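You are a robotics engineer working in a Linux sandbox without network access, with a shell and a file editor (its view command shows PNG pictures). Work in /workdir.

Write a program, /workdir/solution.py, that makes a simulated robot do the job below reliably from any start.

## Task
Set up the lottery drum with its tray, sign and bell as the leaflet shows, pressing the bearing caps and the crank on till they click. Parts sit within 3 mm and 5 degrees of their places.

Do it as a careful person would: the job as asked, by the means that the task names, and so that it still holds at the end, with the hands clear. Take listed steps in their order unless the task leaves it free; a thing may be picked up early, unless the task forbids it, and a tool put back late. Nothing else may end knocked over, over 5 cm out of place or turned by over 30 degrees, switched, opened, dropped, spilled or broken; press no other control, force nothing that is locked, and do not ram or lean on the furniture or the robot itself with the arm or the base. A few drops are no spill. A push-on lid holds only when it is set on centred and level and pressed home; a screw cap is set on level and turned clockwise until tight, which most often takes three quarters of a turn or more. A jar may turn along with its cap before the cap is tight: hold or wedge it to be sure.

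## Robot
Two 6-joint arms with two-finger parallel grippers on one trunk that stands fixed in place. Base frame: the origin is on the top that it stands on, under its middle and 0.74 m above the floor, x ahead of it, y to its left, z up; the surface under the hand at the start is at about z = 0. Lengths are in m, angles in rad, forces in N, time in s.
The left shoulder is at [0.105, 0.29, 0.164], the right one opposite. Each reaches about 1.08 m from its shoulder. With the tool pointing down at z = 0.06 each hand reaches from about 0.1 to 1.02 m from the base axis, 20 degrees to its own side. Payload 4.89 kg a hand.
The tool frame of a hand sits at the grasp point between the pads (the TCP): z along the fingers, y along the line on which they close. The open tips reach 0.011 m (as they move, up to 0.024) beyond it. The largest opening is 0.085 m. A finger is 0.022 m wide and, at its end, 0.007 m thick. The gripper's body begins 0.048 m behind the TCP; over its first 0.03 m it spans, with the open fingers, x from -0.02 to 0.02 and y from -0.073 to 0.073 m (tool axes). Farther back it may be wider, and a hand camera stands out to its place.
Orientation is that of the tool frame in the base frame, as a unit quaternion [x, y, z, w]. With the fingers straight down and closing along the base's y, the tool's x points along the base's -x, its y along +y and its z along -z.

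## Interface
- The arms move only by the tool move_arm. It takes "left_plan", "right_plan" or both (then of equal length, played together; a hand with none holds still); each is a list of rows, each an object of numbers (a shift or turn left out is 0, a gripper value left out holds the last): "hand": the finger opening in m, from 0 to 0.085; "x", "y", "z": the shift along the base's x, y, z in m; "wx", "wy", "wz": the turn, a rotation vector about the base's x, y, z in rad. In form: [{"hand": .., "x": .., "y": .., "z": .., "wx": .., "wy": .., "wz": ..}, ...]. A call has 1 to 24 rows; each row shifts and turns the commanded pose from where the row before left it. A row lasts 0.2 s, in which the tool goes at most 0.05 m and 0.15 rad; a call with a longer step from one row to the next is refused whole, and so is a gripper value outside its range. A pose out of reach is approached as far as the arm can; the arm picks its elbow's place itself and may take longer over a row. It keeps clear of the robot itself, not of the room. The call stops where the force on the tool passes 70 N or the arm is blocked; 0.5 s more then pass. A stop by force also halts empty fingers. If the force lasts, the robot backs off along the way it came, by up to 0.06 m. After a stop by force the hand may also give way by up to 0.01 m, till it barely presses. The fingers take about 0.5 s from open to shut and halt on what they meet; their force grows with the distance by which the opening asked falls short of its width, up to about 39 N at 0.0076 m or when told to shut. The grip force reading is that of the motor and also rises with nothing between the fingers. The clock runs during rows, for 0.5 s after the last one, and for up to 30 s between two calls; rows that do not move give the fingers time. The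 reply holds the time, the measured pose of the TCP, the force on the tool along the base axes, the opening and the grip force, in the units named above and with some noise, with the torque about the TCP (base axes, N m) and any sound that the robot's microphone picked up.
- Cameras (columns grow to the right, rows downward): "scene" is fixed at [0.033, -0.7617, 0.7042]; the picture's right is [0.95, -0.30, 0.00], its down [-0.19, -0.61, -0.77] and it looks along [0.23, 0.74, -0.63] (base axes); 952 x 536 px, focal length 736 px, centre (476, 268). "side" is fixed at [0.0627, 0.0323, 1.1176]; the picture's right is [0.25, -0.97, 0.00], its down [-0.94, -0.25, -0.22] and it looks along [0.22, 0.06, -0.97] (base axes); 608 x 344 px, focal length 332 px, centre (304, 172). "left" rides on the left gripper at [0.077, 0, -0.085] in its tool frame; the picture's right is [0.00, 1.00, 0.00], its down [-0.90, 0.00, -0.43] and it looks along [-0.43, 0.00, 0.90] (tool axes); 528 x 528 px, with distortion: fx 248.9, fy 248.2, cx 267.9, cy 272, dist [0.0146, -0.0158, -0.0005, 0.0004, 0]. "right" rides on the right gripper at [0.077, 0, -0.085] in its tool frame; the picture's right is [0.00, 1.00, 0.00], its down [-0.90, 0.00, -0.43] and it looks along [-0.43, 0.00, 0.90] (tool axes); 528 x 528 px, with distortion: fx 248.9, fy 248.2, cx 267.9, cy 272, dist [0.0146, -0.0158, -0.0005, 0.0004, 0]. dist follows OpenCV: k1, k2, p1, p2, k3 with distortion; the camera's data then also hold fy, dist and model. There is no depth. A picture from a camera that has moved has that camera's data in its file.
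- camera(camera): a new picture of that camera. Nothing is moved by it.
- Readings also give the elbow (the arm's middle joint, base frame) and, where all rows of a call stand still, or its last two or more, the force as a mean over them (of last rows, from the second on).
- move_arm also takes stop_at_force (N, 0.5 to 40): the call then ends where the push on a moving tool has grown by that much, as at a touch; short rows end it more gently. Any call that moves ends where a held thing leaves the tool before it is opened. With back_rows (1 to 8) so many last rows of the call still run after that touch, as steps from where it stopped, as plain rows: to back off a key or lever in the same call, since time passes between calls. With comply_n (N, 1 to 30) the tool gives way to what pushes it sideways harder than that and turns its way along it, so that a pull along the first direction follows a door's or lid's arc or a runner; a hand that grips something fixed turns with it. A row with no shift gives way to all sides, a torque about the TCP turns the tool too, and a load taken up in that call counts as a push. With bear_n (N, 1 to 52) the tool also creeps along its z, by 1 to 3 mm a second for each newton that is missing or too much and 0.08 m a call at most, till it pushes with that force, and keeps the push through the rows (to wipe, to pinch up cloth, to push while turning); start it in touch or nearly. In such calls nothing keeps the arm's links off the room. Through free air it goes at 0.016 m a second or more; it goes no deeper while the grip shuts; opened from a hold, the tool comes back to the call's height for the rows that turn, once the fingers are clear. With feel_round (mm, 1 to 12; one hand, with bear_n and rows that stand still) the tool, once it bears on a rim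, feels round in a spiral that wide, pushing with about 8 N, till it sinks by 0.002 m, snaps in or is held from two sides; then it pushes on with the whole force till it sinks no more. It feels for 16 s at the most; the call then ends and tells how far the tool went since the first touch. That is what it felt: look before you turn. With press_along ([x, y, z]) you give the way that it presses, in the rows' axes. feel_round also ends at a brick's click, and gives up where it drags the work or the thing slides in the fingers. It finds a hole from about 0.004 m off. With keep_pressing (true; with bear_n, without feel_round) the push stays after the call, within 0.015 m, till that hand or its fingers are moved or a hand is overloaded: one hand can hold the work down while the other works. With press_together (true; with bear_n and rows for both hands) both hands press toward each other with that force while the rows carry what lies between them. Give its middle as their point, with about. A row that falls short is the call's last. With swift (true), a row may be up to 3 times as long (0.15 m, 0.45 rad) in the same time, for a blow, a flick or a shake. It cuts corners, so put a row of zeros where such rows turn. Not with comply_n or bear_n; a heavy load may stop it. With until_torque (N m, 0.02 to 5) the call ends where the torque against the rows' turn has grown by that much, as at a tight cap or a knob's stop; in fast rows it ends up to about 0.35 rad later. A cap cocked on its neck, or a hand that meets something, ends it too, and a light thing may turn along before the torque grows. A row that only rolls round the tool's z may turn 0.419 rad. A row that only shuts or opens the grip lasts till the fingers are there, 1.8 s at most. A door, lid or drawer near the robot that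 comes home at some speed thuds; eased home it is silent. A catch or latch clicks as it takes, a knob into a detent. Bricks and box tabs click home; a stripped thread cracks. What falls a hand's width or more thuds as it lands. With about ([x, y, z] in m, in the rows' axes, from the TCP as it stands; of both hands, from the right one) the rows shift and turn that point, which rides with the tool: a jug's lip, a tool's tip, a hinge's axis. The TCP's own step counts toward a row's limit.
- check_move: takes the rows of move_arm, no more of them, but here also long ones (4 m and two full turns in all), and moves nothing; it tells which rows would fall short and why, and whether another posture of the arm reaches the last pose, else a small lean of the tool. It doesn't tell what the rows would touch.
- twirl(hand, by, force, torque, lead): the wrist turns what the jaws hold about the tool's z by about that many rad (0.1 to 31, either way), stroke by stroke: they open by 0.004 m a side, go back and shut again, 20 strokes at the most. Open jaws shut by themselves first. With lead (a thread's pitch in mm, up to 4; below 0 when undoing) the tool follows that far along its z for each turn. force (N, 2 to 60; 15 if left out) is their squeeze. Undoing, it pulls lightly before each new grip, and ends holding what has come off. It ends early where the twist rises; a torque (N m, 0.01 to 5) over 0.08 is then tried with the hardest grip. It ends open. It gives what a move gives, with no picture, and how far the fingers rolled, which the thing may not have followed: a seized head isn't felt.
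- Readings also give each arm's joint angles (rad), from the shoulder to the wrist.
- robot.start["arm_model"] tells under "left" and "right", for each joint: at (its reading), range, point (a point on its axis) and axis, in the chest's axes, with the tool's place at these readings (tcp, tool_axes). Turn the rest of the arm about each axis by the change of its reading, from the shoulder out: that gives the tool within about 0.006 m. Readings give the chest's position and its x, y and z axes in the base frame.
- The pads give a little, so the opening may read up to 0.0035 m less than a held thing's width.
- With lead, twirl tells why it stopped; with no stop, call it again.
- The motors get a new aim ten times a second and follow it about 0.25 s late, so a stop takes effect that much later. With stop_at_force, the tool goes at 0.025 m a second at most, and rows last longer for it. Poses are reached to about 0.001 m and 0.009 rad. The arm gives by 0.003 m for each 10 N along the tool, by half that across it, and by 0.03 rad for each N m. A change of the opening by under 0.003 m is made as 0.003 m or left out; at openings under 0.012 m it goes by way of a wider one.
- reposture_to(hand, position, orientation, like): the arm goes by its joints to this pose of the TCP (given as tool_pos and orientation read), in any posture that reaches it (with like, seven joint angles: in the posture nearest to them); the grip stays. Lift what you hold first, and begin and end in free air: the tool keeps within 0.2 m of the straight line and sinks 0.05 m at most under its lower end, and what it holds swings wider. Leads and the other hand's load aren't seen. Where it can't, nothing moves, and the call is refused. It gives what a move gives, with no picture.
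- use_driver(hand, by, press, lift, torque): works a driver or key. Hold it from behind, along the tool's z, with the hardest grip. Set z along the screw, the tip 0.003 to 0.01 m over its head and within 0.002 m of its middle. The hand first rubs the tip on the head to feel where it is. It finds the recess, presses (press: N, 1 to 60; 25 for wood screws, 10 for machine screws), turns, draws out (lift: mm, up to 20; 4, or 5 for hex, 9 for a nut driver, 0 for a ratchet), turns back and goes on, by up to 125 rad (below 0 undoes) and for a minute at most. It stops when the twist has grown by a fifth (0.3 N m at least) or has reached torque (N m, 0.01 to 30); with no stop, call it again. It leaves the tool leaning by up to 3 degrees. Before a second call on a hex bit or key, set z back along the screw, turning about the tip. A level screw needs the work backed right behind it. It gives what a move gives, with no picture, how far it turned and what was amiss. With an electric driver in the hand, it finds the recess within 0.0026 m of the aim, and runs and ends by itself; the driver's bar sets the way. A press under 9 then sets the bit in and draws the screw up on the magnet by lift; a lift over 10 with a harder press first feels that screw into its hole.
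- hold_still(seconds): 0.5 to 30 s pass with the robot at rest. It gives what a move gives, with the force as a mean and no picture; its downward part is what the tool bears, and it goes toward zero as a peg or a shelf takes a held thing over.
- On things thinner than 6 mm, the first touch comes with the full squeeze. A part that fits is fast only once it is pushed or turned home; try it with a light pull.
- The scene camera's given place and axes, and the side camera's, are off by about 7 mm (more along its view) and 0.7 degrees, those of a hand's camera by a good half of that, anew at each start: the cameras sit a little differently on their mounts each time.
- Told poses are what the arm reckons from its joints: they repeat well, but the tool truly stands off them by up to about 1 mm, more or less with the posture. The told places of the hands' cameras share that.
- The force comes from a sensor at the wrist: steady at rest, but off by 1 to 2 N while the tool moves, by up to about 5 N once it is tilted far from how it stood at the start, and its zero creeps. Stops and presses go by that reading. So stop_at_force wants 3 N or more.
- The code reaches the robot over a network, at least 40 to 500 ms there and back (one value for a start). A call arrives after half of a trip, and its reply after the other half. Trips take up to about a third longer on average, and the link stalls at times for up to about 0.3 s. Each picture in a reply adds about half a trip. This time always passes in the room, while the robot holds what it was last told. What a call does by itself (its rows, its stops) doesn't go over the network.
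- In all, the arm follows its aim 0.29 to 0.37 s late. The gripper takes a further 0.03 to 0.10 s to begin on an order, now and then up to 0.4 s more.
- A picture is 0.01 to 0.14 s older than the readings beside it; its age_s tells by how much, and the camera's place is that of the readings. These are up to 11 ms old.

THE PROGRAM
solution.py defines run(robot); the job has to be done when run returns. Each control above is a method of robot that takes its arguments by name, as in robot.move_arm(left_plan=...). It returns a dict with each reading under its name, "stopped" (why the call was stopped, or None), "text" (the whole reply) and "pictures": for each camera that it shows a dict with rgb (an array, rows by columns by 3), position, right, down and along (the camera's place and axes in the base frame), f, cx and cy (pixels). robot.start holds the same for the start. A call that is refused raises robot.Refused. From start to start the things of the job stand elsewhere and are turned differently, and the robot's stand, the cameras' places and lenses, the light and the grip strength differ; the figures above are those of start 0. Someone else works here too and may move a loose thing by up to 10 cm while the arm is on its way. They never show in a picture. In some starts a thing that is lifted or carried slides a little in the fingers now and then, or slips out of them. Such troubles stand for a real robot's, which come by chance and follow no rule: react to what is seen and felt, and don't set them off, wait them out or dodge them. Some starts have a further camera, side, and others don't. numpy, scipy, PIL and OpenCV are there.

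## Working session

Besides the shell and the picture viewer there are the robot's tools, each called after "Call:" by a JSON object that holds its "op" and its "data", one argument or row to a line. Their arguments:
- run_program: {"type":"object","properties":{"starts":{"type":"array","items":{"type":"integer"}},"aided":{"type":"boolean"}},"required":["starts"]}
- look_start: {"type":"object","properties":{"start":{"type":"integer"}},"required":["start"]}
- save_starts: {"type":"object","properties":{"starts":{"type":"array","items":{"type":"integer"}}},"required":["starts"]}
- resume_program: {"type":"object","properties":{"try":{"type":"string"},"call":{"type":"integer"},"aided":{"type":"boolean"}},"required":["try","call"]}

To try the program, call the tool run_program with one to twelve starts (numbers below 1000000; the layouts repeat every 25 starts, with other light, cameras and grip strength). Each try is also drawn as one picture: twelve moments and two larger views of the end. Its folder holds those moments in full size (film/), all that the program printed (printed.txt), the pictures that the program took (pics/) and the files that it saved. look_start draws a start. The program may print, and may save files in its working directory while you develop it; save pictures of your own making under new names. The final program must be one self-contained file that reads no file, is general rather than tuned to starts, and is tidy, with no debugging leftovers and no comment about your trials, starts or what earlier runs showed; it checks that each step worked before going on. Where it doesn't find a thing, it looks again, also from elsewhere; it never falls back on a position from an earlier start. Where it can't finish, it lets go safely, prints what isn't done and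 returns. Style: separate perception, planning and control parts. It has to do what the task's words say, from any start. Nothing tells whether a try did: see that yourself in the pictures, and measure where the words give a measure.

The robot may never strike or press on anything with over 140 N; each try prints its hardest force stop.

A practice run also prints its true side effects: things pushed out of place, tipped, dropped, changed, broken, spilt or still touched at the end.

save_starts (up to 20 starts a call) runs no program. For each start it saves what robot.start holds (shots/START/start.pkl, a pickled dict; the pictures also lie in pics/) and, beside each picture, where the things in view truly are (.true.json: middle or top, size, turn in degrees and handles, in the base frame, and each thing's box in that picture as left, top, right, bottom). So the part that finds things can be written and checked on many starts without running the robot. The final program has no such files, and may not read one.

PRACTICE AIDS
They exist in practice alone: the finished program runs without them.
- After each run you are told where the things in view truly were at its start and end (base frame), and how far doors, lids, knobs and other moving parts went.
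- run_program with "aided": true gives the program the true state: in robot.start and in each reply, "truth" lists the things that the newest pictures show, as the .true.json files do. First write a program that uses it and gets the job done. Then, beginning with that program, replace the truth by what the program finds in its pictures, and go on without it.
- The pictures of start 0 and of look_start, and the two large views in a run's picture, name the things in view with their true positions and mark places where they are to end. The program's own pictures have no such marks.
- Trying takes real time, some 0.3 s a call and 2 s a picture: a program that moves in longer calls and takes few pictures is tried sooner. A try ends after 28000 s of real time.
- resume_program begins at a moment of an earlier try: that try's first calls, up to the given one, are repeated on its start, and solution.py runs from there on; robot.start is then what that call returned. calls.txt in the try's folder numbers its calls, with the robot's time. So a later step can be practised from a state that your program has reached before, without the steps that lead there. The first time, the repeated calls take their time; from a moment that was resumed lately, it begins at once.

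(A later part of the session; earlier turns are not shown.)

```bash
cd /workdir && ls && wc -l src/*.py && cat src/a_*.py src/b_*.py
```

```text
build.py
exp
pics
runs
shots
solution.py
src
src_bak1
src_bak2
src_bak3
src_bak4
src_bak5
src_bak6
start0
tmp
   230 src/a_geometry.py
   127 src/b_parts.py
   105 src/c_robot.py
   478 src/d_perception.py
   409 src/e_planning.py
   295 src/f_control.py
   201 src/g_lookout.py
   236 src/h_fitter.py
   187 src/i_job.py
  2268 total
"""Sets up the lottery drum: posts, tray, drum, bearing caps, crank, sign, bell.

The file has five parts: geometry and the parts' shapes, perception, planning,
control, and the job itself.  Lengths are in metres, poses are 4x4 matrices.
"""
import contextlib
import functools
import itertools
import re
from collections import namedtuple

import cv2
import numpy as np
from scipy.spatial import ConvexHull
from scipy.spatial.transform import Rotation

# =============================================================================
# Geometry
# =============================================================================

MM = 0.001
DEG = np.pi / 180
X, Y, Z = np.eye(3)


def first(entry):
    """What a score or cost with its subject is sorted by."""
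    return entry[0]


def unit(v):
    v = np.asarray(v, float)
    return v / np.maximum(np.linalg.norm(v, axis=-1, keepdims=True), 1e-12)


def frame(rotation=None, origin=(0, 0, 0)):
    pose = np.eye(4)
    if rotation is not None:
        pose[:3, :3] = rotation
    pose[:3, 3] = origin
    return pose


def shift(x=0.0, y=0.0, z=0.0):
    return frame(None, (x, y, z))


def turn(vector, about=(0, 0, 0)):
    """The pose that turns by a rotation vector about a point."""
    rotation = cv2.Rodrigues(np.asarray(vector, float))[0]
    return frame(rotation, about - rotation @ np.asarray(about, float))


def twist(six):
    """The pose of a shift (first three numbers) and a turn (last three)."""
    return shift(*six[:3]) @ turn(six[3:])


def inverse(pose):
    return frame(pose[:3, :3].T, -pose[:3, :3].T @ pose[:3, 3])


def place(pose, points):
    return np.asarray(points, float) @ pose[:3, :3].T + pose[:3, 3]


def rotation_between(start, end):
    """The rotation vector, in the outer axes, from one pose to another."""
    return Rotation.from_matrix(end[:3, :3] @ start[:3, :3].T).as_rotvec()


def gap(one, other):
    """Distance and angle between two poses."""
    return np.linalg.norm(one[:3, 3] - other[:3, 3]), np.linalg.norm(rotation_between(one, other))


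def heading(pose):
    return np.arctan2(pose[1, 0], pose[0, 0])


def slant(pose):
    """How far a pose's z axis is from pointing straight down."""
    return np.arccos(np.clip(-pose[2, 2], -1, 1))


def wrap(angle):
    return (angle + np.pi) % (2 * np.pi) - np.pi


class Solid:
    """A convex body of one colour: its corners, face planes and edges."""

    def __init__(self, corners, colour=None):
        self.corners = np.asarray(corners, float)
        self.colour = colour
        hull = ConvexHull(self.corners)
        planes = hull.equations
        _, distinct = np.unique(np.round(planes, 5) + 0.0, axis=0, return_index=True)
        self.normals, self.offsets = planes[distinct, :3], planes[distinct, 3]
        self.triangles = self.corners[hull.simplices]
        self.triangle_normals = planes[:, :3]
        self.edges = []
        for i, neighbours in enumerate(hull.neighbors):
            for k, j in enumerate(neighbours):
                if i < j and planes[i, :3] @ planes[j, :3] < 0.9999:
                    a, b = self.corners[np.delete(hull.simplices[i], k)]
                    self.edges.append((a, b, planes[i, :3], planes[j, :3]))

    def distance(self, points):
        """Signed distance to the nearest face plane; never more than the true distance."""
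        return (points @ self.normals.T + self.offsets).max(axis=-1)

    def crossed(self, points, eye):
        """Which of the sight lines from the points to the eye pass through the body."""
        at_point = points @ self.normals.T + self.offsets + 0.15 * MM
        at_eye = self.normals @ eye + self.offsets + 0.15 * MM
        slope = at_point - at_eye
        share = at_point / np.where(np.abs(slope) < 1e-12, 1e-12, slope)
        enters = np.where(slope >= 0, share, 0.0).max(axis=1)
        leaves = np.where(slope < 0, share, 1.0).min(axis=1)
        return np.maximum(enters, 0.0) < np.minimum(leaves, 1.0)


def box(xs, ys, zs, colour=None):
    """A box from its ranges in millimetres."""
    return Solid(np.array(list(itertools.product(xs, ys, zs)), float) * MM, colour)


def plate(outline, thickness, colour):
    """A flat piece in the x-z plane from its outline in millimetres."""
    return Solid(np.array([(x, y, z) for x, z in outline for y in (-thickness / 2, thickness / 2)]) * MM, colour)


def turned(profile, colour, axis=2, centre=(0, 0, 0), sides=24):
    """A body of revolution from (place along the axis, radius) pairs in millimetres."""
    angles = (np.arange(sides) + 0.5) * 2 * np.pi / sides
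    corners = np.array([(r * np.cos(a), r * np.sin(a), h) for h, r in profile for a in angles])
    return Solid((np.roll(corners, axis + 1, axis=1) + centre) * MM, colour)


def outline(points, normal):
    """The edges of a closed line, in millimetres, drawn on or cut into a face."""
    points = np.asarray(points, float) * MM
    return [(a, b, normal, normal) for a, b in zip(points, np.roll(points, -1, axis=0))]


def rectangle(x, y, width, depth, z):
    return outline([(x + i * width / 2, y + j * depth / 2, z) for i, j in ((-1, -1), (1, -1), (1, 1), (-1, 1))], Z)


class Shape:
    """A rigid thing made of solids, with sample points on its edges and its surface."""

    def __init__(self, solids, lines=(), spacing=2.5 * MM):
        self.solids, self.lines = solids, lines
        self.corners = np.vstack([solid.corners for solid in solids])
        self.low, self.high = self.corners.min(axis=0), self.corners.max(axis=0)
        self.centre = (self.low + self.high) / 2
        self.radius = np.linalg.norm(self.corners - self.centre, axis=1).max()
        self._sample_edges(spacing)
        self._sample_surface(spacing)
        points = np.vstack([self.corners, self.edge_points, self.skin] + [solid.corners.mean(axis=0) for solid in solids])
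        self.probes = points[np.unique(np.round(points / (6 * MM)), axis=0, return_index=True)[1]]

    def _buried(self, points, owner, depth):
        others = [solid.distance(points) < -depth for solid in self.solids if solid is not owner]
        return np.any(others, axis=0) if others else np.zeros(len(points), bool)

    def _sample_edges(self, spacing):
        rows, self.edge_colours = [], []
        sources = [(solid, edge) for solid in self.solids for edge in solid.edges]
        for solid, (a, b, left, right) in sources + [(None, line) for line in self.lines]:
            length = np.linalg.norm(b - a)
            if length < 0.4 * spacing:
                continue
            count = max(1, int(length / spacing))
            points = a + (np.arange(count)[:, None] + 0.5) / count * (b - a)
            rounded = solid is not None and left @ right > np.cos(35 * DEG)
            if solid is not None:
                points = points[~self._buried(points, solid, -0.01 * MM)]
            rows += [np.r_[point, unit(b - a), left, right, rounded] for point in points]
            self.edge_colours += [solid.colour if solid else ""] * len(points)
        rows = np.array(rows)
        self.edge_points, self.edge_ways = rows[:, 0:3], rows[:, 3:6]
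        self.edge_faces, self.edge_rounded = (rows[:, 6:9], rows[:, 9:12]), rows[:, 12] > 0
        self.edge_colours = np.array(self.edge_colours)

    def _sample_surface(self, spacing):
        random = np.random.default_rng(0)
        points, normals, colours = [], [], []
        for solid in self.solids:
            a, b, c = solid.triangles.transpose(1, 0, 2)
            areas = np.linalg.norm(np.cross(b - a, c - a), axis=1) / 2
            count = int(areas.sum() / (1.6 * spacing) ** 2) + 4
            picks = np.searchsorted(np.cumsum(areas), (np.arange(count) + 0.5) / count * areas.sum())
            found = np.einsum("nk,nkd->nd", random.dirichlet(np.ones(3), count), solid.triangles[picks])
            keep = ~self._buried(found, solid, -0.01 * MM)
            points.append(found[keep])
            normals.append(solid.triangle_normals[picks][keep])
            colours += [solid.colour] * int(keep.sum())
        self.skin, self.skin_normals, self.skin_colours = np.vstack(points), np.vstack(normals), np.array(colours)

    def distance(self, points):
        return np.min([solid.distance(points) for solid in self.solids], axis=0)

    def within(self, points, reach):
        """Which points lie within reach of the bounding box."""
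        return np.all((points > self.low - reach) & (points < self.high + reach), axis=-1)

    def hides(self, points, eye):
        """Which points the shape hides from an eye; a solid that holds the eye hides nothing."""
        sights = unit(points - eye)
        aside = np.linalg.norm(np.cross(sights, self.centre - eye), axis=1)
        near, hidden = np.flatnonzero(aside < self.radius), np.zeros(len(points), bool)
        for solid in self.solids if len(near) else []:
            if solid.distance(eye) > 6 * MM:
                hidden[near] |= solid.crossed(points[near], eye)
        return hidden


def joined(*pieces):
    """One shape out of several, each given with its pose."""
    solids = [Solid(place(pose, solid.corners), solid.colour) for shape, pose in pieces for solid in shape.solids]
    lines = [(*place(pose, line[:2]), *(line[2:] @ pose[:3, :3].T)) for shape, pose in pieces for line in shape.lines]
    return Shape(solids, lines, spacing=4 * MM)


def room_among(points, bodies):
    """How far each point is from the nearest of some things, given as shapes and poses; at most a metre."""
    return np.min([np.ones(len(points))] + [shape.distance(place(inverse(pose), points)) for shape, pose in bodies], axis=0)

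# =============================================================================
# The kit: shapes in millimetres.  The base's x runs along the axle to the crank.
# =============================================================================

BASE_TOP = 22.0
POST_X, AXLE_Y, AXLE_Z = 39.0, 35.0, 117.0
POST_HEIGHT = 116.0
SIGN_AT, TRAY_AT, BELL_AT = (-88.0, 40.0), (0.0, -74.0), (-85.0, -68.0)
RACK_TOP, RACK_PITCH = 24.0, 55.0
CRANK_THROW = 46.0


def _octagon(apothem, x):
    radius = apothem / np.cos(22.5 * DEG)
    return [(x, radius * np.cos(a), radius * np.sin(a)) for a in (22.5 + 45 * np.arange(8)) * DEG]


def _on_leaflet(corners, colour, proud=0.2):
    """A patch of print, given along and up the leaning sheet."""
    sheet = shift(-96.5 * MM, 0, 2 * MM) @ turn(30 * DEG * Y)
    return Solid(place(sheet, np.array([(x, -u, v) for u, v in corners for x in (-proud, 3.0)]) * MM), colour)


BASE = Shape(
    [box((-125, 125), (-110, 110), (0, BASE_TOP), "brown"),
     turned([(BASE_TOP, 17.5), (29.5, 16), (31, 14)], "black", centre=(*BELL_AT, 0))],
    rectangle(-POST_X, AXLE_Y, 13, 41, BASE_TOP) + rectangle(POST_X, AXLE_Y, 13, 41, BASE_TOP)
    + rectangle(*SIGN_AT, 51, 7, BASE_TOP) + rectangle(*TRAY_AT, 72, 52, BASE_TOP), spacing=4 * MM)
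POST = Shape(
    [plate([(-34, 0), (34, 0), (15, 91), (-15, 91)], 12, "wood"),
     plate([(-20, -16), (20, -16), (20, 0), (-20, 0)], 12, "wood")]
    + [plate([(5.5 * s, 91), (15 * s, 91), (15 * s, 114.5), (13.5 * s, POST_HEIGHT), (7.5 * s, POST_HEIGHT),
              (5.5 * s, 113)], 12, "wood") for s in (-1, 1)])
SIGN = Shape(
    [plate([(-25, -14), (25, -14), (25, 81), (20, 86), (-20, 86), (-25, 81)], 6, "card")],
    [edge for s in (-1, 1) for edge in outline([(-22, 3 * s, 5), (22, 3 * s, 5), (22, 3 * s, 79), (-22, 3 * s, 79)], s * Y)])
RACK = Shape([box((-42.5, 42.5), (-80, 80), (0, RACK_TOP), "rack")], spacing=4 * MM)
RACK_PLACES = {"post 1": shift(0, -RACK_PITCH * MM, RACK_TOP * MM), "post 2": shift(0, 0, RACK_TOP * MM),
               "sign": shift(0, RACK_PITCH * MM, RACK_TOP * MM)}
FULL_RACK = joined((RACK, np.eye(4)), *zip((POST, POST, SIGN), RACK_PLACES.values()))
TRAY = Shape(
    [Solid(np.array([(i * x, j * y, z) for x, y in ((34.8, 22), (32, 24.8)) for i in (-1, 1) for j in (-1, 1)
                     for z in (0.5, 19.6)]) * MM, "red")], rectangle(0, 0, 64.5, 44.5, 19.6))
DRUM = Shape(
    [Solid(np.array(_octagon(69.3, -27) + _octagon(69.3, 27)) * MM, "wood"),
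     Solid(np.array(_octagon(63.5, -27.1) + _octagon(63.5, 27.1)) * MM, "red"),
     box((-18, 18), (-20, 20), (60, 69.5), "gold"),
     turned([(-32, 9), (32, 9)], "gold", axis=0),
     turned([(-48, 5), (64.5, 5), (66, 3.7)], "steel", axis=0)], spacing=3.5 * MM)
CAP = Shape([box((-18.5, 18.5), (-9.5, 9.5), (0, 22), "black")], spacing=2 * MM)
CRANK = Shape(
    [turned([(0, 11), (24, 11)], "black", axis=0),
     box((18, 24), (-6.5, 6.5), (-CRANK_THROW - 6, 0), "black"),
     turned([(24, 8), (28, 11), (53, 11), (56, 9.3)], "red", axis=0, centre=(0, 0, -CRANK_THROW))], spacing=2 * MM)
BELL = Shape(
    [turned([(0, 24.5), (2, 24), (10, 20)], "gold"),
     turned([(10, 20), (34, 16.8), (39, 13.5), (42, 7)], "gold"),
     turned([(42, 5), (78, 8.3), (88, 8.3), (93, 7), (96, 4.8)], "handle")])
LEAFLET = Shape(
    [_on_leaflet([(-210, 0), (210, 0), (210, 303), (-210, 303)], "white", 0.0),
     _on_leaflet([(-198, 216), (-141, 194), (-106, 221), (-163, 243)], "brown"),
     _on_leaflet([(-146, 35), (-90, 13), (-56, 42), (-112, 50)], "brown"),
     _on_leaflet([(63, 13), (91, 13), (91, 81), (63, 81)], "brown"),
     _on_leaflet([(113, 13), (141, 13), (141, 81), (113, 81)], "brown"),
     _on_leaflet([(29, 226), (56, 214), (72, 233), (42, 243)], "red")], spacing=8 * MM)
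# The table to the right of the kit, seen from the leaflet: other work lies there, and the hands keep off it.
NEXT_PLACE = Shape([box((-450, -130), (-900, -385), (0, 32)), box((-110, 100), (-900, -500), (0, 270))], spacing=40 * MM)


# A grip: the point between the pads, the line on which they close, the width there (mm), how far the
# fingertips may go beyond the point (mm, best first), and what the grip costs compared with the best one.
Grip = namedtuple("Grip", "point axis width depths cost")
# A kind of part: its shape, its grips, the turns that leave it looking the same, and the poses it can rest in.
Kind = namedtuple("Kind", "shape grips twins rests")


def _resting(shape, *turns):
    """The poses of a shape lying on z = 0, middle over the origin, after each of some turns."""
    poses = [turn(np.array(vector) * DEG) for vector in turns]
    return [shift(*-place(pose, shape.centre)[:2], -place(pose, shape.corners)[:, 2].min()) @ pose for pose in poses]


SAME, HALF_TURN = np.eye(4), turn(np.pi * Z)
KINDS = {
    "base": Kind(BASE, [], [SAME], [SAME]),
    "leaflet": Kind(LEAFLET, [], [SAME], [SAME]),
    "rack": Kind(RACK, [], [SAME, HALF_TURN], [SAME]),
    "post": Kind(POST, [Grip((0, 0, 94), Y, 12, (20,), 0), Grip((0, 0, 100), X, 30, (8, 4, 1), 0.5)],
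                 [SAME, HALF_TURN], _resting(POST, (90, 0, 0))),
    "sign": Kind(SIGN, [Grip((0, 0, 64), Y, 6, (18,), 0), Grip((0, 0, 66), X, 50, (10, 2, -3, -6), 0.5)],
                 [SAME, HALF_TURN], _resting(SIGN, (90, 0, 0))),
    "tray": Kind(TRAY, [Grip((0, 0, 13), axis, width, depths, cost + extra) for axis, width, cost in ((Y, 50, 0), (X, 70, 0.4))
                        for depths, extra in (((6,), 0), ((3, 0), 0.8))],
                 [SAME, HALF_TURN], _resting(TRAY, (0, 0, 0), (180, 0, 0), (90, 0, 0), (0, 90, 0))),
    "drum": Kind(DRUM, [Grip((0, 0, 0), X, 54, (-31, -38), 0)],
                 [SAME], _resting(DRUM, *[(45 * k, 0, 0) for k in range(8)])),
    "cap": Kind(CAP, [Grip((0, y, 13), X, 37, (7, 3), abs(y) / 20) for y in (0, -4, 4)] + [Grip((0, 0, 13), Y, 19, (7, 3), 1)],
                [SAME, HALF_TURN], _resting(CAP, (0, 0, 0), (90, 0, 0), (180, 0, 0), (0, 90, 0))),
    "crank": Kind(CRANK, [Grip((41, 0, -CRANK_THROW), Z, 22, (7, 4, 2), 0)],
                  [SAME], _resting(CRANK, (-90, 0, 0), (90, 0, 0))),
    "bell": Kind(BELL, [Grip((0, 0, 78), np.array([np.cos(a), np.sin(a), 0]), 16, (16, 6, 0), 0) for a in np.arange(6) * 30 * DEG],
                 [turn(a * Z) for a in np.arange(4) * 90 * DEG], _resting(BELL, (0, 0, 0), (101.5, 0, 0))),
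}


def _seat(x, y, z, quarter_turns=0):
    return shift(x * MM, y * MM, z * MM) @ turn(quarter_turns * 90 * DEG * Z)


# The leaflet's steps in order: each part's place on the base, over what length it slides in, and from which side.
Step = namedtuple("Step", "seat entry side", defaults=[Z])
STEPS = {
    "post 1": Step(_seat(-POST_X, AXLE_Y, BASE_TOP, 1), 16 * MM),
    "post 2": Step(_seat(POST_X, AXLE_Y, BASE_TOP, 1), 16 * MM),
    "tray": Step(_seat(*TRAY_AT, BASE_TOP - 5), 5 * MM),
    "drum": Step(_seat(0, AXLE_Y, AXLE_Z), 29 * MM),
    "cap 1": Step(_seat(-POST_X, AXLE_Y, 128, 1), 10 * MM),
    "cap 2": Step(_seat(POST_X, AXLE_Y, 128, 1), 10 * MM),
    "crank": Step(_seat(52, AXLE_Y, AXLE_Z), 14 * MM, X),
    "sign": Step(_seat(*SIGN_AT, BASE_TOP), 14 * MM),
    "bell": Step(_seat(*BELL_AT, BASE_TOP), 9 * MM),
}


def kind_of(name):
    return KINDS[name.split()[0]]
```

```bash
cd /workdir && cat src/c_*.py src/d_*.py
```

```text
# =============================================================================
# The robot: its joints, its links as balls and its gripper as solids
# =============================================================================

HANDS = ("left", "right")
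OTHER = {"left": "right", "right": "left"}
MIRROR = {"left": np.array([1.0, -1.0, 1.0, 1.0]), "right": np.ones(4)}
ARM_FOOT = np.array([0.06, -0.42, 0.0])
SHOULDER_HEIGHT, UPPER_ARM, FOREARM, WRIST_LINK, TOOL_LENGTH = 0.164, 0.425, 0.3922, 0.1, 0.242
UPPER_ARM_SIDE, FOREARM_SIDE, WRIST_SIDE = 0.138, 0.007, 0.134
JOINT_LOW = np.array([-2.85, -1.55, 0.25, -1.05, 0.35, -2.92])
JOINT_HIGH = np.array([2.85, 1.85, 2.78, 4.65, 2.79, 2.92])
WIDEST = 0.085
DOWN = np.diag([-1.0, 1.0, -1.0, 1.0])
CAMERA = shift(0.077, 0, -0.085) @ turn(-25.5 * DEG * Y) @ turn(90 * DEG * Z)

# Balls along the arm: from which joint to which, how many, their radius, and how far the robot keeps off them.
LINKS = ((0, 0, 1, 0.08, 0.012), (0, 1, 4, 0.066, 0.022), (1, 2, 3, 0.066, 0.022), (2, 3, 9, 0.056, 0.024),
         (3, 4, 3, 0.066, 0.042), (4, 5, 10, 0.047, 0.016), (5, 6, 4, 0.05, 0.008), (6, 7, 3, 0.05, 0.008),
         (7, 8, 3, 0.046, 0.008))
LINK_OF_BALL = np.concatenate([[index] * link[2] for index, link in enumerate(LINKS)])
BALL_RADII, BALL_MARGINS = np.array([link[3:] for link in LINKS])[LINK_OF_BALL].T


def mirrored(hand, poses):
    return poses * MIRROR[hand] * MIRROR[hand][:, None]


def forward(hand, joints):
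    """The tool's poses and the centres of the arm's balls for rows of joint angles."""
    pan, lift, bend, pitch, yaw, roll = np.atleast_2d(joints).T[:, :, None]
    ahead, aside = np.cos(pan) * X + np.sin(pan) * Y, np.cos(pan) * Y - np.sin(pan) * X

    def leaning(angle):
        return np.sin(angle) * ahead + np.cos(angle) * Z

    link = leaning(lift + bend + np.pi / 2 - pitch)
    along = np.cos(yaw) * aside + np.sin(yaw) * np.cross(aside, link)
    across = -np.cos(roll) * link - np.sin(roll) * np.cross(along, link)
    chain = np.cumsum(np.broadcast_arrays(
        ARM_FOOT, SHOULDER_HEIGHT * Z, UPPER_ARM_SIDE * aside, UPPER_ARM * leaning(lift),
        (FOREARM_SIDE - UPPER_ARM_SIDE) * aside, FOREARM * leaning(lift + bend),
        (WRIST_SIDE - FOREARM_SIDE) * aside, WRIST_LINK * link, 0.075 * along), axis=0)
    poses = np.tile(np.eye(4), (len(pan), 1, 1))
    poses[:, :3] = np.stack([across, np.cross(along, across), along, chain[7] + TOOL_LENGTH * along], axis=2)
    balls = [chain[a] + share * (chain[b] - chain[a]) for a, b, count, *_ in LINKS for share in np.linspace(0, 1, count)]
    return mirrored(hand, poses), np.stack(balls, axis=1) * MIRROR[hand][:3]


def joints_for(hand, pose):
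    """The elbow-up joint angles for a pose of the tool, or None where it is out of reach."""
    pose = mirrored(hand, pose)
    along = pose[:3, 2]
    wrist = pose[:3, 3] - TOOL_LENGTH * along - ARM_FOOT - SHOULDER_HEIGHT * Z
    reach = np.hypot(*wrist[:2])
    if reach < WRIST_SIDE + 0.02:
        return None
    pan = np.arctan2(wrist[1], wrist[0]) - np.arcsin(WRIST_SIDE / reach)
    ahead, aside = np.array([np.cos(pan), np.sin(pan), 0]), np.array([-np.sin(pan), np.cos(pan), 0])
    link = unit(np.cross(along, aside))
    out, up = (wrist - WRIST_LINK * link) @ np.c_[ahead, Z]
    cosine = (out ** 2 + up ** 2 - UPPER_ARM ** 2 - FOREARM ** 2) / (2 * UPPER_ARM * FOREARM)
    if abs(cosine) > 1:
        return None
    bend = np.arccos(cosine)
    lift = np.arctan2(out, up) - np.arctan2(FOREARM * np.sin(bend), UPPER_ARM + FOREARM * cosine)
    pitch = 1.8 + wrap(lift + bend + np.pi / 2 - np.arctan2(link @ ahead, link[2]) - 1.8)
    roll = np.arctan2(-np.cross(along, link) @ pose[:3, 0], -link @ pose[:3, 0])
    joints = np.array([pan, lift, bend, pitch, np.arccos(np.clip(along @ aside, -1, 1)), roll])
    return joints if np.all((joints > JOINT_LOW) & (joints < JOINT_HIGH)) else None


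def fingertip(opening):
    """How far the fingertips reach beyond the TCP."""
    return 57.15 * MM * np.sqrt(1 - (opening / 2 / (57.15 * MM) - 0.1045) ** 2) - 32.6 * MM


@functools.lru_cache(maxsize=None)
def _gripper(opening):
    half, tip = opening / 2, fingertip(opening * MM) / MM
    widest = 61 + 12 * opening / 85
    pieces = (([(half, tip), (half + 7, tip), (half + 13, tip - 9), (half + 13, tip - 42), (half, tip - 42)], 11.2),
              ([(half + 2, tip - 38), (half + 14, tip - 38), (half + 31, tip - 44), (half + 31, tip - 58),
                (half + 2, tip - 58)], 16),
              ([(half + 2, tip - 48), (half + 31, tip - 48), (widest, -62), (widest, -92), (12, -92), (8, -75)], 20))
    solids = [Solid(np.array([(x, side * y, z) for y, z in points for x in (-depth, depth)]) * MM)
              for points, depth in pieces for side in (-1, 1)]
    palm = [(i * x, j * y, z) for x, y, z in ((15, 26, -48), (21, 42, -72), (26, 42, -100)) for i in (-1, 1) for j in (-1, 1)]
    solids += [Solid(np.array(palm) * MM), turned([(-170, 40), (-98, 40)], None, sides=12),
               box((-53, -28), (-18, 18), (-121, -83)), box((35, 99), (-18, 18), (-122, -86))]
    return Shape(solids, spacing=8 * MM)


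def gripper(opening):
    return _gripper(int(round(opening / MM)))


MAST = Shape(
    [turned([(0, 52), (52, 52)], None, sides=12), turned([(52, 25), (90, 25)], None, sides=12),
     box((-118, 77), (-42, 42), (86, 107)),
     Solid(place(shift(0.01, 0, 0.1) @ turn(-16 * DEG * Y), turned([(0, 23), (1000, 23)], None, sides=12).corners))],
    spacing=20 * MM)
ARM_FEET = Shape([turned([(0, 76), (230, 76)], None, centre=ARM_FOOT * MIRROR[hand][:3] / MM, sides=12) for hand in HANDS],
                 spacing=20 * MM)

# =============================================================================
# Perception
# =============================================================================

# Ranges of redness, yellowness and log brightness, all relative to the table's top.
COLOURS = {
    "black": ((-0.18, 0.08), (-0.24, 0.09), (-9.0, -0.58)),
    "brown": ((0.09, 0.30), (0.02, 0.24), (-2.1, -0.4)),
    "wood": ((0.035, 0.15), (0.085, 0.33), (-1.35, 0.25)),
    "gold": ((0.03, 0.18), (0.20, 0.50), (-1.6, 0.25)),
    "red": ((0.21, 1.00), (-0.10, 0.14), (-2.0, 0.0)),
    "rack": ((0.005, 0.135), (0.01, 0.19), (-2.3, -0.7)),
    "card": ((0.02, 0.145), (0.02, 0.30), (-1.2, 0.15)),
    "handle": ((0.05, 0.30), (-0.02, 0.22), (-2.9, -0.8)),
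}
SOFTNESS = (0.012, 0.012, 0.12)


def _tones(light):
    """Redness, yellowness and log brightness of each pixel, taking the bright grey in the picture as white."""
    samples = light[::4, ::4].reshape(-1, 3) + 1e-4
    logs = np.log(samples)
    casts, cast = logs[:, ::2] - logs[:, 1:2], np.zeros(2)
    bright = logs[:, 1] > np.percentile(logs[:, 1], 55)
    for radius in (0.6, 0.4, 0.2, 0.15):
        offset = np.linalg.norm(casts - cast, axis=1)
        grey = bright & (offset <= max(radius, np.percentile(offset[bright], 3)))
        cast = np.median(casts[grey], axis=0)
    levels = (cv2.GaussianBlur(light, (0, 0), 0.6) / np.median(samples[grey], axis=0)) ** (1 / 2.2) + 0.04
    total = levels.sum(axis=2)
    return np.dstack([(levels[..., 0] - levels[..., 1]) / total, (levels[..., 1] - levels[..., 2]) / total, np.log(total / 3)])


class View:
    """One picture of a hand's camera, with what the robot itself hides in it."""

    def __init__(self, picture, tool, mount, bodies, balls):
        axes = Rotation.from_matrix(np.c_[picture["right"], picture["down"], picture["along"]]).as_matrix()
        self.told, self.tool, self.mount = frame(axes, picture["position"]), tool, mount
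        self.focal = np.array([picture["f"], picture.get("fy", picture["f"])])
        self.middle = np.array([picture["cx"], picture["cy"]])
        self.lens = np.array(picture.get("dist", np.zeros(5)), float)
        self.light = (picture["rgb"].astype(np.float32) / 255) ** 2.2
        self.tones = _tones(self.light)
        self.size = np.array(self.light.shape[1::-1])
        self.bodies, self.balls = bodies, balls
        self._maps, self._blocked = {}, None

    @property
    def pose(self):
        return self.told @ self.mount

    @property
    def eye(self):
        return self.pose[:3, 3]

    def project(self, points):
        """Pixels of points; those that the lens does not take in land far outside."""
        local = place(inverse(self.pose), points)
        flat = np.clip(local[..., :2] / np.maximum(local[..., 2:], 1e-4), -1.6, 1.6)
        x, y = flat[..., 0], flat[..., 1]
        k1, k2, p1, p2, _ = self.lens
        square = np.minimum(x * x + y * y, 2.4)
        bent = flat * (1 + square * (k1 + square * k2))[..., None]
        bent += np.stack([2 * p1 * x * y + p2 * (square + 2 * x * x), p1 * (square + 2 * y * y) + 2 * p2 * x * y], axis=-1)
        return bent * self.focal + self.middle

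    def colour(self, name):
        """How well each pixel matches a colour, from 0 to 1."""
        if name not in self._maps:
            low, high = np.array(COLOURS[name], np.float32).T
            inside = np.minimum(self.tones - low, high - self.tones) / np.array(SOFTNESS, np.float32)
            self._maps[name] = np.clip(0.5 + 0.35 * inside.min(axis=2), 0, 1)
        return self._maps[name]

    def read(self, image, pixels):
        column, row = np.moveaxis(np.clip(np.rint(pixels), 0, self.size - 1).astype(int), -1, 0)
        return image[row, column]

    def framed(self, pixels):
        return np.all((pixels > 4) & (pixels < self.size - 5), axis=-1)

    def behind_robot(self, points):
        """Which points have a part of the robot between them and the camera."""
        eye, sights = self.eye, points - self.eye
        hidden = np.zeros(len(points), bool)
        for shape, pose in self.bodies:
            into = inverse(pose)
            hidden |= shape.hides(place(into, points), place(into, eye))
        centres, radii = self.balls
        shares = np.clip(sights @ (centres - eye).T / (sights ** 2).sum(axis=1)[:, None], 0, 1)
        return hidden | (np.linalg.norm(eye + shares[..., None] * sights[:, None] - centres, axis=2) < radii).any(axis=1)

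    def open(self, pixels):
        """Which pixels show the room, not the robot."""
        if self._blocked is None:
            grid = np.stack(np.meshgrid(*(np.arange(2, size, 6.0) for size in self.size)), axis=-1)
            rays = np.dstack([(grid - self.middle) / self.focal, np.ones(grid.shape[:2])]) @ self.pose[:3, :3].T
            lengths = np.minimum(1.0, (self.eye[2] - 0.01) / np.maximum(-rays[..., 2:], 1e-6))
            hidden = self.behind_robot((self.eye + rays * lengths).reshape(-1, 3)).reshape(grid.shape[:2])
            blocked = cv2.resize(hidden.astype(np.uint8), tuple(self.size), interpolation=cv2.INTER_NEAREST)
            near = cv2.dilate(blocked, np.ones((29, 29), np.uint8)) & (self.colour("black") > 0.5)
            _, labels = cv2.connectedComponents(near | blocked)
            self._blocked = cv2.dilate(np.isin(labels, labels[blocked > 0]).astype(np.uint8), np.ones((7, 7), np.uint8)) > 0
        return self.framed(pixels) & ~self.read(self._blocked, pixels)


def _behind(view, points, others):
    """Which points have one of some things, given as shapes and poses, between them and the camera."""
    hidden = np.zeros(len(points), bool)
    for shape, pose in others:
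        into = inverse(pose)
        hidden |= shape.hides(place(into, points), place(into, view.eye))
    return hidden


def _edges_in(view, shape, pose):
    """The shape's edge points that face the camera: their indices, pixels, outward directions, and which are outline."""
    sights = unit(place(inverse(pose), view.eye) - shape.edge_points)
    front = [(normals * sights).sum(axis=1) > 0.0 for normals in shape.edge_faces]
    rim = front[0] != front[1]
    picked = np.flatnonzero(rim | (front[0] & ~shape.edge_rounded))
    local = shape.edge_points[picked]
    outward = shape.edge_faces[0][picked] + shape.edge_faces[1][picked]
    pixels, along, out = view.project(place(pose, local + MM * np.array([0 * local, shape.edge_ways[picked], outward])))
    across = unit(along - pixels)[:, ::-1] * (1, -1)
    across *= np.where((across * (out - pixels)).sum(axis=1) < 0, -1, 1)[:, None]
    return picked, pixels, across, rim[picked]


class Edges:
    """The edge points of a shape that a view shows, each with the steps in brightness found across it."""

    def __init__(self, view, shape, pose, others, reach, held=False):
        picked, pixels, across, rim = _edges_in(view, shape, pose)
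        points = place(pose, shape.edge_points[picked])
        seen = view.framed(pixels) & ~shape.hides(shape.edge_points[picked], place(inverse(pose), view.eye))
        picked, pixels, across, rim, points = (a[seen] for a in (picked, pixels, across, rim, points))
        side = (across @ view.pose[:3, :2].T) * np.linalg.norm(points - view.eye, axis=1)[:, None] * 2.5 / view.focal[0]
        beside = np.vstack([points - side, points + side])
        hidden = _behind(view, beside, others) | (view.behind_robot(beside) if held else ~view.open(view.project(beside)))
        seen = ~hidden.reshape(2, -1).any(axis=0)
        picked, pixels, across, rim = (a[seen] for a in (picked, pixels, across, rim))

        offsets = pixels[None] - pixels[:, None]
        apart = np.abs(np.einsum("ijk,ik->ij", offsets, across))
        aside = np.abs(np.einsum("ijk,ik->ij", offsets, across[:, ::-1] * (1, -1)))
        crowded = (apart > 0.7) & (apart < 3.0) & (aside < 4) & (np.abs(across @ across.T) > 0.93)
        kept = rim | ~(crowded & rim).any(axis=1)
        self.view, self.local, self.groups = view, shape.edge_points[picked[kept]], shape.edge_colours[picked[kept]]
        self.pixels, self.across, self.rim = pixels[kept], across[kept], rim[kept]
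        self.weights = np.where(self.rim, 1.0, 0.6) * np.where((crowded & kept).any(axis=1)[kept], 0.3, 1.0)
        self.steps, self.strengths = self._scan(reach) if kept.any() else np.zeros((2, 0, 3))

    def _scan(self, reach):
        """The three strongest steps across each edge point: how far out they lie and how strong they are."""
        places = np.arange(-reach - 1.5, reach + 1.6, 0.5)
        lines = self.pixels[:, None] + places[:, None] * self.across[:, None]
        profile = 0
        for aside in (-1.5, -0.5, 0.5, 1.5):
            spots = (lines + aside * (self.across[:, ::-1] * (1, -1))[:, None]).astype(np.float32)
            profile = profile + cv2.remap(self.view.light, spots[..., 0], spots[..., 1], cv2.INTER_CUBIC) / 4
        slope = np.linalg.norm(profile[:, 4:] - profile[:, :-4], axis=2)
        level = np.linalg.norm(profile[:, 4:] + profile[:, :-4], axis=2)[:, 1:-1] + 0.03
        before, here, after = slope[:, :-2], slope[:, 1:-1], slope[:, 2:]
        strength = np.where((here > before) & (here >= after), here / level, 0.0)
        spot = places[3:-3] + 0.25 * (before - after) / np.minimum(before - 2 * here + after, -1e-9)
        best = np.argsort(-strength, axis=1)[:, :3]
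< truncated lines 275-304 >
    With calibrate, the mount of the views' camera is corrected as well.
    """
    axes = shift(*place(pose, shape.centre)) if axes is None else axes
    count = 12 if calibrate else 6
    prior = np.diag(1 / np.r_[spread, MOUNT_SPREAD][:count] ** 2)
    state, start = np.zeros(count), pose
    for reach in reaches:
        sets = [edges for view in views for edges in [Edges(view, shape, pose, others, reach, held)] if len(edges.local) > 3]
        for width in np.array([0.6, 0.45, 0.35, 0.3]) * reach:
            matrix, vector = prior.copy(), -prior @ state
            for edges in sets:
                misses, fits = edges.match(pose, width)
                slopes = edges.slopes(pose, axes)
                if calibrate:
                    slopes = np.c_[slopes, -edges.slopes(pose, edges.view.pose)]
                weights = fits * edges.weights * min(1.0, 60 / len(fits)) / (0.5 * width) ** 2
                matrix += slopes.T @ (slopes * weights[:, None])
                vector += slopes.T @ (misses * weights)
            step = np.linalg.solve(matrix, vector)
            state += step
            pose = axes @ twist(state[:6]) @ inverse(axes) @ start
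            if calibrate:
                views[0].mount[:] = views[0].mount @ twist(step[6:])
    return pose


def _mean_of_groups(values, groups):
    """A mean in which each group of points counts about the same, and how much there was to go by."""
    parts = [(values[groups == name].mean(), min((groups == name).sum() / 12, 1.0)) for name in set(groups)]
    weight = sum(share for _, share in parts)
    return sum(value * share for value, share in parts) / max(weight, 1e-9), weight


def likeness(shape, pose, views, others=(), held=False):
    """How well pictures show a shape at a pose, from 0 to 1, and the largest share of it that one of them takes in."""
    scores, weights, largest = [], [], 0.0
    for view in views:
        eye = place(inverse(pose), view.eye)
        facing = (shape.skin_normals * unit(eye - shape.skin)).sum(axis=1) > 0.25
        facing &= np.isin(shape.skin_colours, list(COLOURS))
        facing[facing] = ~shape.hides(shape.skin[facing] + 0.1 * MM * shape.skin_normals[facing], eye)
        points, names = place(pose, shape.skin[facing]), shape.skin_colours[facing]
        pixels = view.project(points)
        seen = (view.framed(pixels) & ~view.behind_robot(points)) if held else view.open(pixels)
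        seen[seen] = ~_behind(view, points[seen], others)
        edges = Edges(view, shape, pose, others, 2.5, held) if seen.sum() > 4 else None
        if edges is None or len(edges.local) < 5:
            continue
        matches = np.zeros(len(points))
        for name in set(names):
            matches[names == name] = view.read(view.colour(name), pixels[names == name])
        colour, _ = _mean_of_groups(matches[seen], names[seen])
        counted = edges.rim | (edges.groups == "")
        support, _ = _mean_of_groups(edges.match(pose, 2.0)[1][counted], edges.groups[counted])
        scores.append(np.sqrt((0.1 + 0.9 * colour) * support ** 1.5))
        weights.append(seen.mean() ** 2 / np.linalg.norm(eye - shape.centre))
        largest = max(largest, seen.mean())
    return (np.average(scores, weights=weights) if scores else 0.0), largest


# A patch of the table: the pose of its middle, and how far it reaches along that pose's x and y.
Area = namedtuple("Area", "middle reach")


def grid_of(area, step):
    xs, ys = (np.arange(-reach, reach + step / 2, step) for reach in area.reach)
    return place(area.middle, xs[:, None, None] * X + ys[:, None] * Y)


def _colourful(shape, height, views, grid, step, others, count):
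    """The points of a grid at which the pictures show most of a shape's colours."""
    points, total, weight = grid.reshape(-1, 3) + height * Z, 0.0, 0.15
    for view in views:
        pixels = view.project(points)
        found = np.max([view.read(view.colour(name), pixels) for name in set(shape.skin_colours) & set(COLOURS)], axis=0)
        seen = view.open(pixels)
        seen[seen & (found > 0.1)] = ~_behind(view, points[seen & (found > 0.1)], others)
        total, weight = total + found * seen, weight + seen
    evidence, size = (total / weight).reshape(grid.shape[:2]), 0.45 * shape.radius / step
    evidence = cv2.GaussianBlur(evidence, (0, 0), size) - 0.7 * cv2.GaussianBlur(evidence, (0, 0), 3 * size)
    peaks = (evidence == cv2.dilate(evidence, np.ones((5, 5)))) & (evidence > 0.03)
    return grid[peaks][np.argsort(-evidence[peaks])[:count]]


def _contrasts(shape, pose, views, shifts):
    """For a pose under each of some shifts: how much more the shape's colours lie within its outline than around it."""
    total, weight = np.zeros(len(shifts)), 0.25
    for view in views:
        facing = (shape.skin_normals * unit(place(inverse(pose), view.eye) - shape.skin)).sum(axis=1) > 0.3
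        facing = np.flatnonzero(facing & np.isin(shape.skin_colours, list(COLOURS)))
        facing = facing[::max(1, len(facing) // 120)]
        picked, _, across, rim = _edges_in(view, shape, pose)
        rim = np.flatnonzero(rim & np.isin(shape.edge_colours[picked], list(COLOURS)))
        rim = rim[::max(1, len(rim) // 60)]
        margin = np.clip(0.12 * shape.radius * view.focal[0] / np.linalg.norm(place(pose, shape.centre) - view.eye), 2.5, 9)
        means = []
        for points, out, names in ((shape.skin[facing], 0.0, shape.skin_colours[facing]),
                                   (shape.edge_points[picked[rim]], margin * across[rim], shape.edge_colours[picked[rim]])):
            spots, found, counted = view.project(place(pose, points) + shifts[:, None]) + out, 0.0, 1e-6
            seen = view.open(spots)
            for name in set(names):
                own = names == name
                share = 1 / np.sqrt(own.sum())
                found = found + share * (view.read(view.colour(name), spots[:, own]) * seen[:, own]).sum(axis=1)
                counted = counted + share * seen[:, own].sum(axis=1)
            means.append((found / counted, seen.mean(axis=1) if len(names) else 0.0))
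        total += (means[0][0] - 0.8 * means[1][0]) * means[0][1] ** 2
        weight += means[0][1] ** 2
    return total / weight


def _best_views(views, shape, point, count):
    """The views that take in most of a shape at a point, from nearest."""
    around = point + 0.6 * shape.radius * np.vstack([np.zeros(3), X, -X, Y, -Y])
    worth = [view.open(view.project(around)).mean() ** 3 / np.linalg.norm(view.eye - point) for view in views]
    return [views[k] for k in np.argsort(worth)[::-1][:count] if worth[k] > 0.1]


def _scored(shape, pose, views, others):
    """Fits a rough pose in the views that show it best.  Gives its likeness and the fitted pose."""
    near = _best_views(views, shape, place(pose, shape.centre), 4)
    pixels = shape.radius * near[0].focal[0] / np.linalg.norm(near[0].eye - pose[:3, 3]) if near else 0
    pose = fit(shape, pose, near, others, reaches=(np.clip(0.2 * pixels, 5, 10), 4, 2.5))
    return likeness(shape, pose, near, others)[0], pose


def polish(shape, pose, views, others):
    """Fits a pose and poses around it, the half-turned one too, for as long as that improves the likeness."""
    best, step = _scored(shape, pose, views, others), max(4 * MM, shape.radius / 11)
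    for _ in range(4):
        score, pose = best
        changes = [shift(*step * way) for way in (X, -X, Y, -Y)] + [turn(np.pi * Z, pose[:3, 3])]
        changes += [turn(angle * DEG * Z, place(pose, shape.centre)) for angle in (-9, 9)]
        best = max([best] + [_scored(shape, change @ pose, views, others) for change in changes], key=first)
        if best[0] < score + 0.02:
            break
    return best


def _refined(shape, guesses, views, others, count):
    """Fits the most promising of some guessed poses.  Gives them best first, each with its likeness."""
    guesses, tried, found = sorted(guesses, key=first, reverse=True), [], []

    def beside(one, other):
        return np.linalg.norm(place(one, shape.centre) - place(other, shape.centre)) < shape.radius

    for contrast, pose in guesses:
        if contrast < max(0.12, 0.4 * guesses[0][0]) or len(tried) >= count:
            break
        close = [old for old in tried if beside(old, pose)]
        if len(close) < max(4, count // 3) and not any(gap(old, pose)[1] < 25 * DEG for old in close):
            tried.append(pose)
            found.append(_scored(shape, pose, views, others))
    found.sort(key=first, reverse=True)
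    for index, (score, pose) in enumerate(found):
        if index == 0 or (score > 0.6 * found[0][0] and sum(beside(pose, other) for _, other in found[:index]) < 2):
            found[index] = max(found[index], polish(shape, pose, views, others), key=first)
    return sorted(found, key=first, reverse=True)


def search(shape, rests, turns, views, area, others=(), floor=lambda points: 0 * points[..., 0], seeds=8):
    """Likely poses of a shape that rests in an area, best first, each with its likeness."""
    step = max(6 * MM, shape.radius / 6)
    grid = grid_of(area, step)
    grid[..., 2] = floor(grid)
    shifts = max(3 * MM, shape.radius / 9) * np.array([(i, j, 0) for i in range(-4, 5) for j in range(-4, 5)])
    guesses = []
    for seed in _colourful(shape, place(rests[0], shape.centre)[2], views, grid, step, others, seeds):
        near = _best_views(views, shape, seed + place(rests[0], shape.centre), 3)
        for rest, angle in itertools.product(rests, turns) if near else []:
            pose = shift(*seed) @ turn(angle * Z) @ rest
            contrasts = _contrasts(shape, pose, near, shifts)
            guesses.append((contrasts.max(), shift(*shifts[contrasts.argmax()]) @ pose))
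    found = _refined(shape, guesses, views, others, seeds + 2 * len(rests))
    return [(score, pose) for score, pose in found if room_among(place(pose, shape.probes), others).min() > -6 * MM]


def search_leaflet(views):
    """The likeliest pose of the leaflet, which stands beyond the kit and faces the robot, with its likeness."""
    middle = shift(0.6, 0.05)
    shifts, guesses = grid_of(Area(np.eye(4), (0.14, 0.36)), 8 * MM).reshape(-1, 3), []
    for angle in np.arange(-20, 21, 4) * DEG:
        contrasts = _contrasts(LEAFLET, middle @ turn(angle * Z), views, shifts)
        guesses.append((contrasts.max(), shift(*shifts[contrasts.argmax()]) @ middle @ turn(angle * Z)))
    return (_refined(LEAFLET, guesses, views, (), 1) or [(0.0, None)])[0]


def walls_around(leaflet, views):
    """The planes of the wall behind the leaflet and of the one at the table's left edge, where a dark gap shows it."""
    along, out = np.arange(-0.55, 0.05, 0.015), np.arange(0.45, 0.9, 0.003)
    best, left = 0.1, leaflet @ shift(y=0.52)
    for angle in np.arange(-2, 2.1, 0.5) * DEG:
        axes = leaflet @ turn(angle * Z)
        points = place(axes, along[:, None, None] * X + out[:, None] * Y)
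        total, count = 0.0, 0.0
        for view in views:
            pixels = view.project(points)
            level, seen = view.read(view.tones[..., 2], pixels), view.open(pixels)
            seen = seen[:, :-4] & seen[:, 4:]
            total = total + (np.clip(level[:, :-4] - level[:, 4:], -0.1, 0.4) * seen).sum(axis=0)
            count = count + seen.sum(axis=0)
        steps = total / np.maximum(count, len(along) / 2)
        if steps.max() > best:
            best, left = steps.max(), axes @ shift(y=out[steps.argmax() + 2])
    return [-inverse(leaflet @ shift(x=0.09))[0], -inverse(left)[1]]


def search_roll(shape, pose, views, others, span):
    """Turns a shape about its own x axis, by at most a span, to where the pictures show it best."""
    spread = np.array([0.7 * MM, 0.5 * MM, 0.3 * MM, 8 * DEG, 0.2 * DEG, 0.3 * DEG])
    found = []
    for angle in np.linspace(-span, span, 1 + 2 * int(span / (9 * DEG))):
        rolled = fit(shape, pose @ turn(angle * X), views, others, spread, axes=pose)
        found.append((likeness(shape, rolled, views, others)[0], rolled))
    return max(found, key=first)


def between_pads(shape, pose, view):
    """How well a view shows a shape at about a pose between the fingers of its own hand."""
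    return likeness(shape, fit(shape, pose, [view], spread=IN_PADS, axes=view.tool, held=True), [view], held=True)[0]


def slid_in_hand(shape, gripped, views):
    """A held shape's pose in the tool's frame, given where it was gripped and that it may since have slid down."""
    down, slides = unit(-views[-1].tool[2, :3] * (1, 0, 1)), np.arange(-3, 22, 0.5) * MM
    scores = np.zeros(len(slides))
    for view, (index, slide) in itertools.product(views, enumerate(slides)):
        pose = view.tool @ shift(*slide * down) @ gripped
        edges = Edges(view, shape, pose, (), 4.0, held=True)
        if len(edges.local) > 2:
            pixels_per_mm = edges.slopes(pose, view.tool)[:, :3] @ down * MM
            weights = np.minimum(pixels_per_mm ** 2, 1.0) * np.where(edges.rim, 1.0, 0.2)
            scores[index] += edges.match(pose, 2.5)[1] @ weights / (weights.sum() + 2)
    slide = slides[scores.argmax()]
    return shift(*slide * down) @ gripped if slide > 2.4 * MM else gripped


class Scene:
    """Where the things stand.  A part that sits on another moves with it."""

    def __init__(self):
        self.poses, self.holders, self.walls = {}, {}, []
        self.doubtful = set()

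    def add(self, name, pose, holder=None):
        self.poses[name], self.holders[name] = pose, holder

    def remove(self, name):
        del self.poses[name], self.holders[name]

    def group(self, name):
        return [name] + [part for other, holder in self.holders.items() if holder == name for part in self.group(other)]

    def move(self, name, pose):
        change = pose @ inverse(self.poses[name])
        for other in self.group(name):
            self.poses[other] = change @ self.poses[other]

    def whole(self, name):
        """The shape of a thing together with all that sits on it."""
        group, into = self.group(name), inverse(self.poses[name])
        return joined(*[(kind_of(part).shape, into @ self.poses[part]) for part in group]) if group[1:] else kind_of(name).shape

    def floor(self, points):
        """The height of what lies under some points: the table or the base."""
        if "base" not in self.poses:
            return 0 * points[..., 0]
        return BASE_TOP * MM * np.all(np.abs(place(inverse(self.poses["base"]), points)[..., :2]) < BASE.high[:2], axis=-1)

    def bodies(self, *left_out):
        return [(kind_of(name).shape, pose) for name, pose in self.poses.items() if name not in left_out]

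    def seat(self, name):
        return self.poses["base"] @ STEPS[name].seat

    def roll_of(self, name):
        """How far the drum or the crank is turned about the axle from where the leaflet shows it."""
        relative = inverse(self.seat(name)) @ self.poses[name]
        return np.arctan2(relative[2, 1], relative[1, 1])
```

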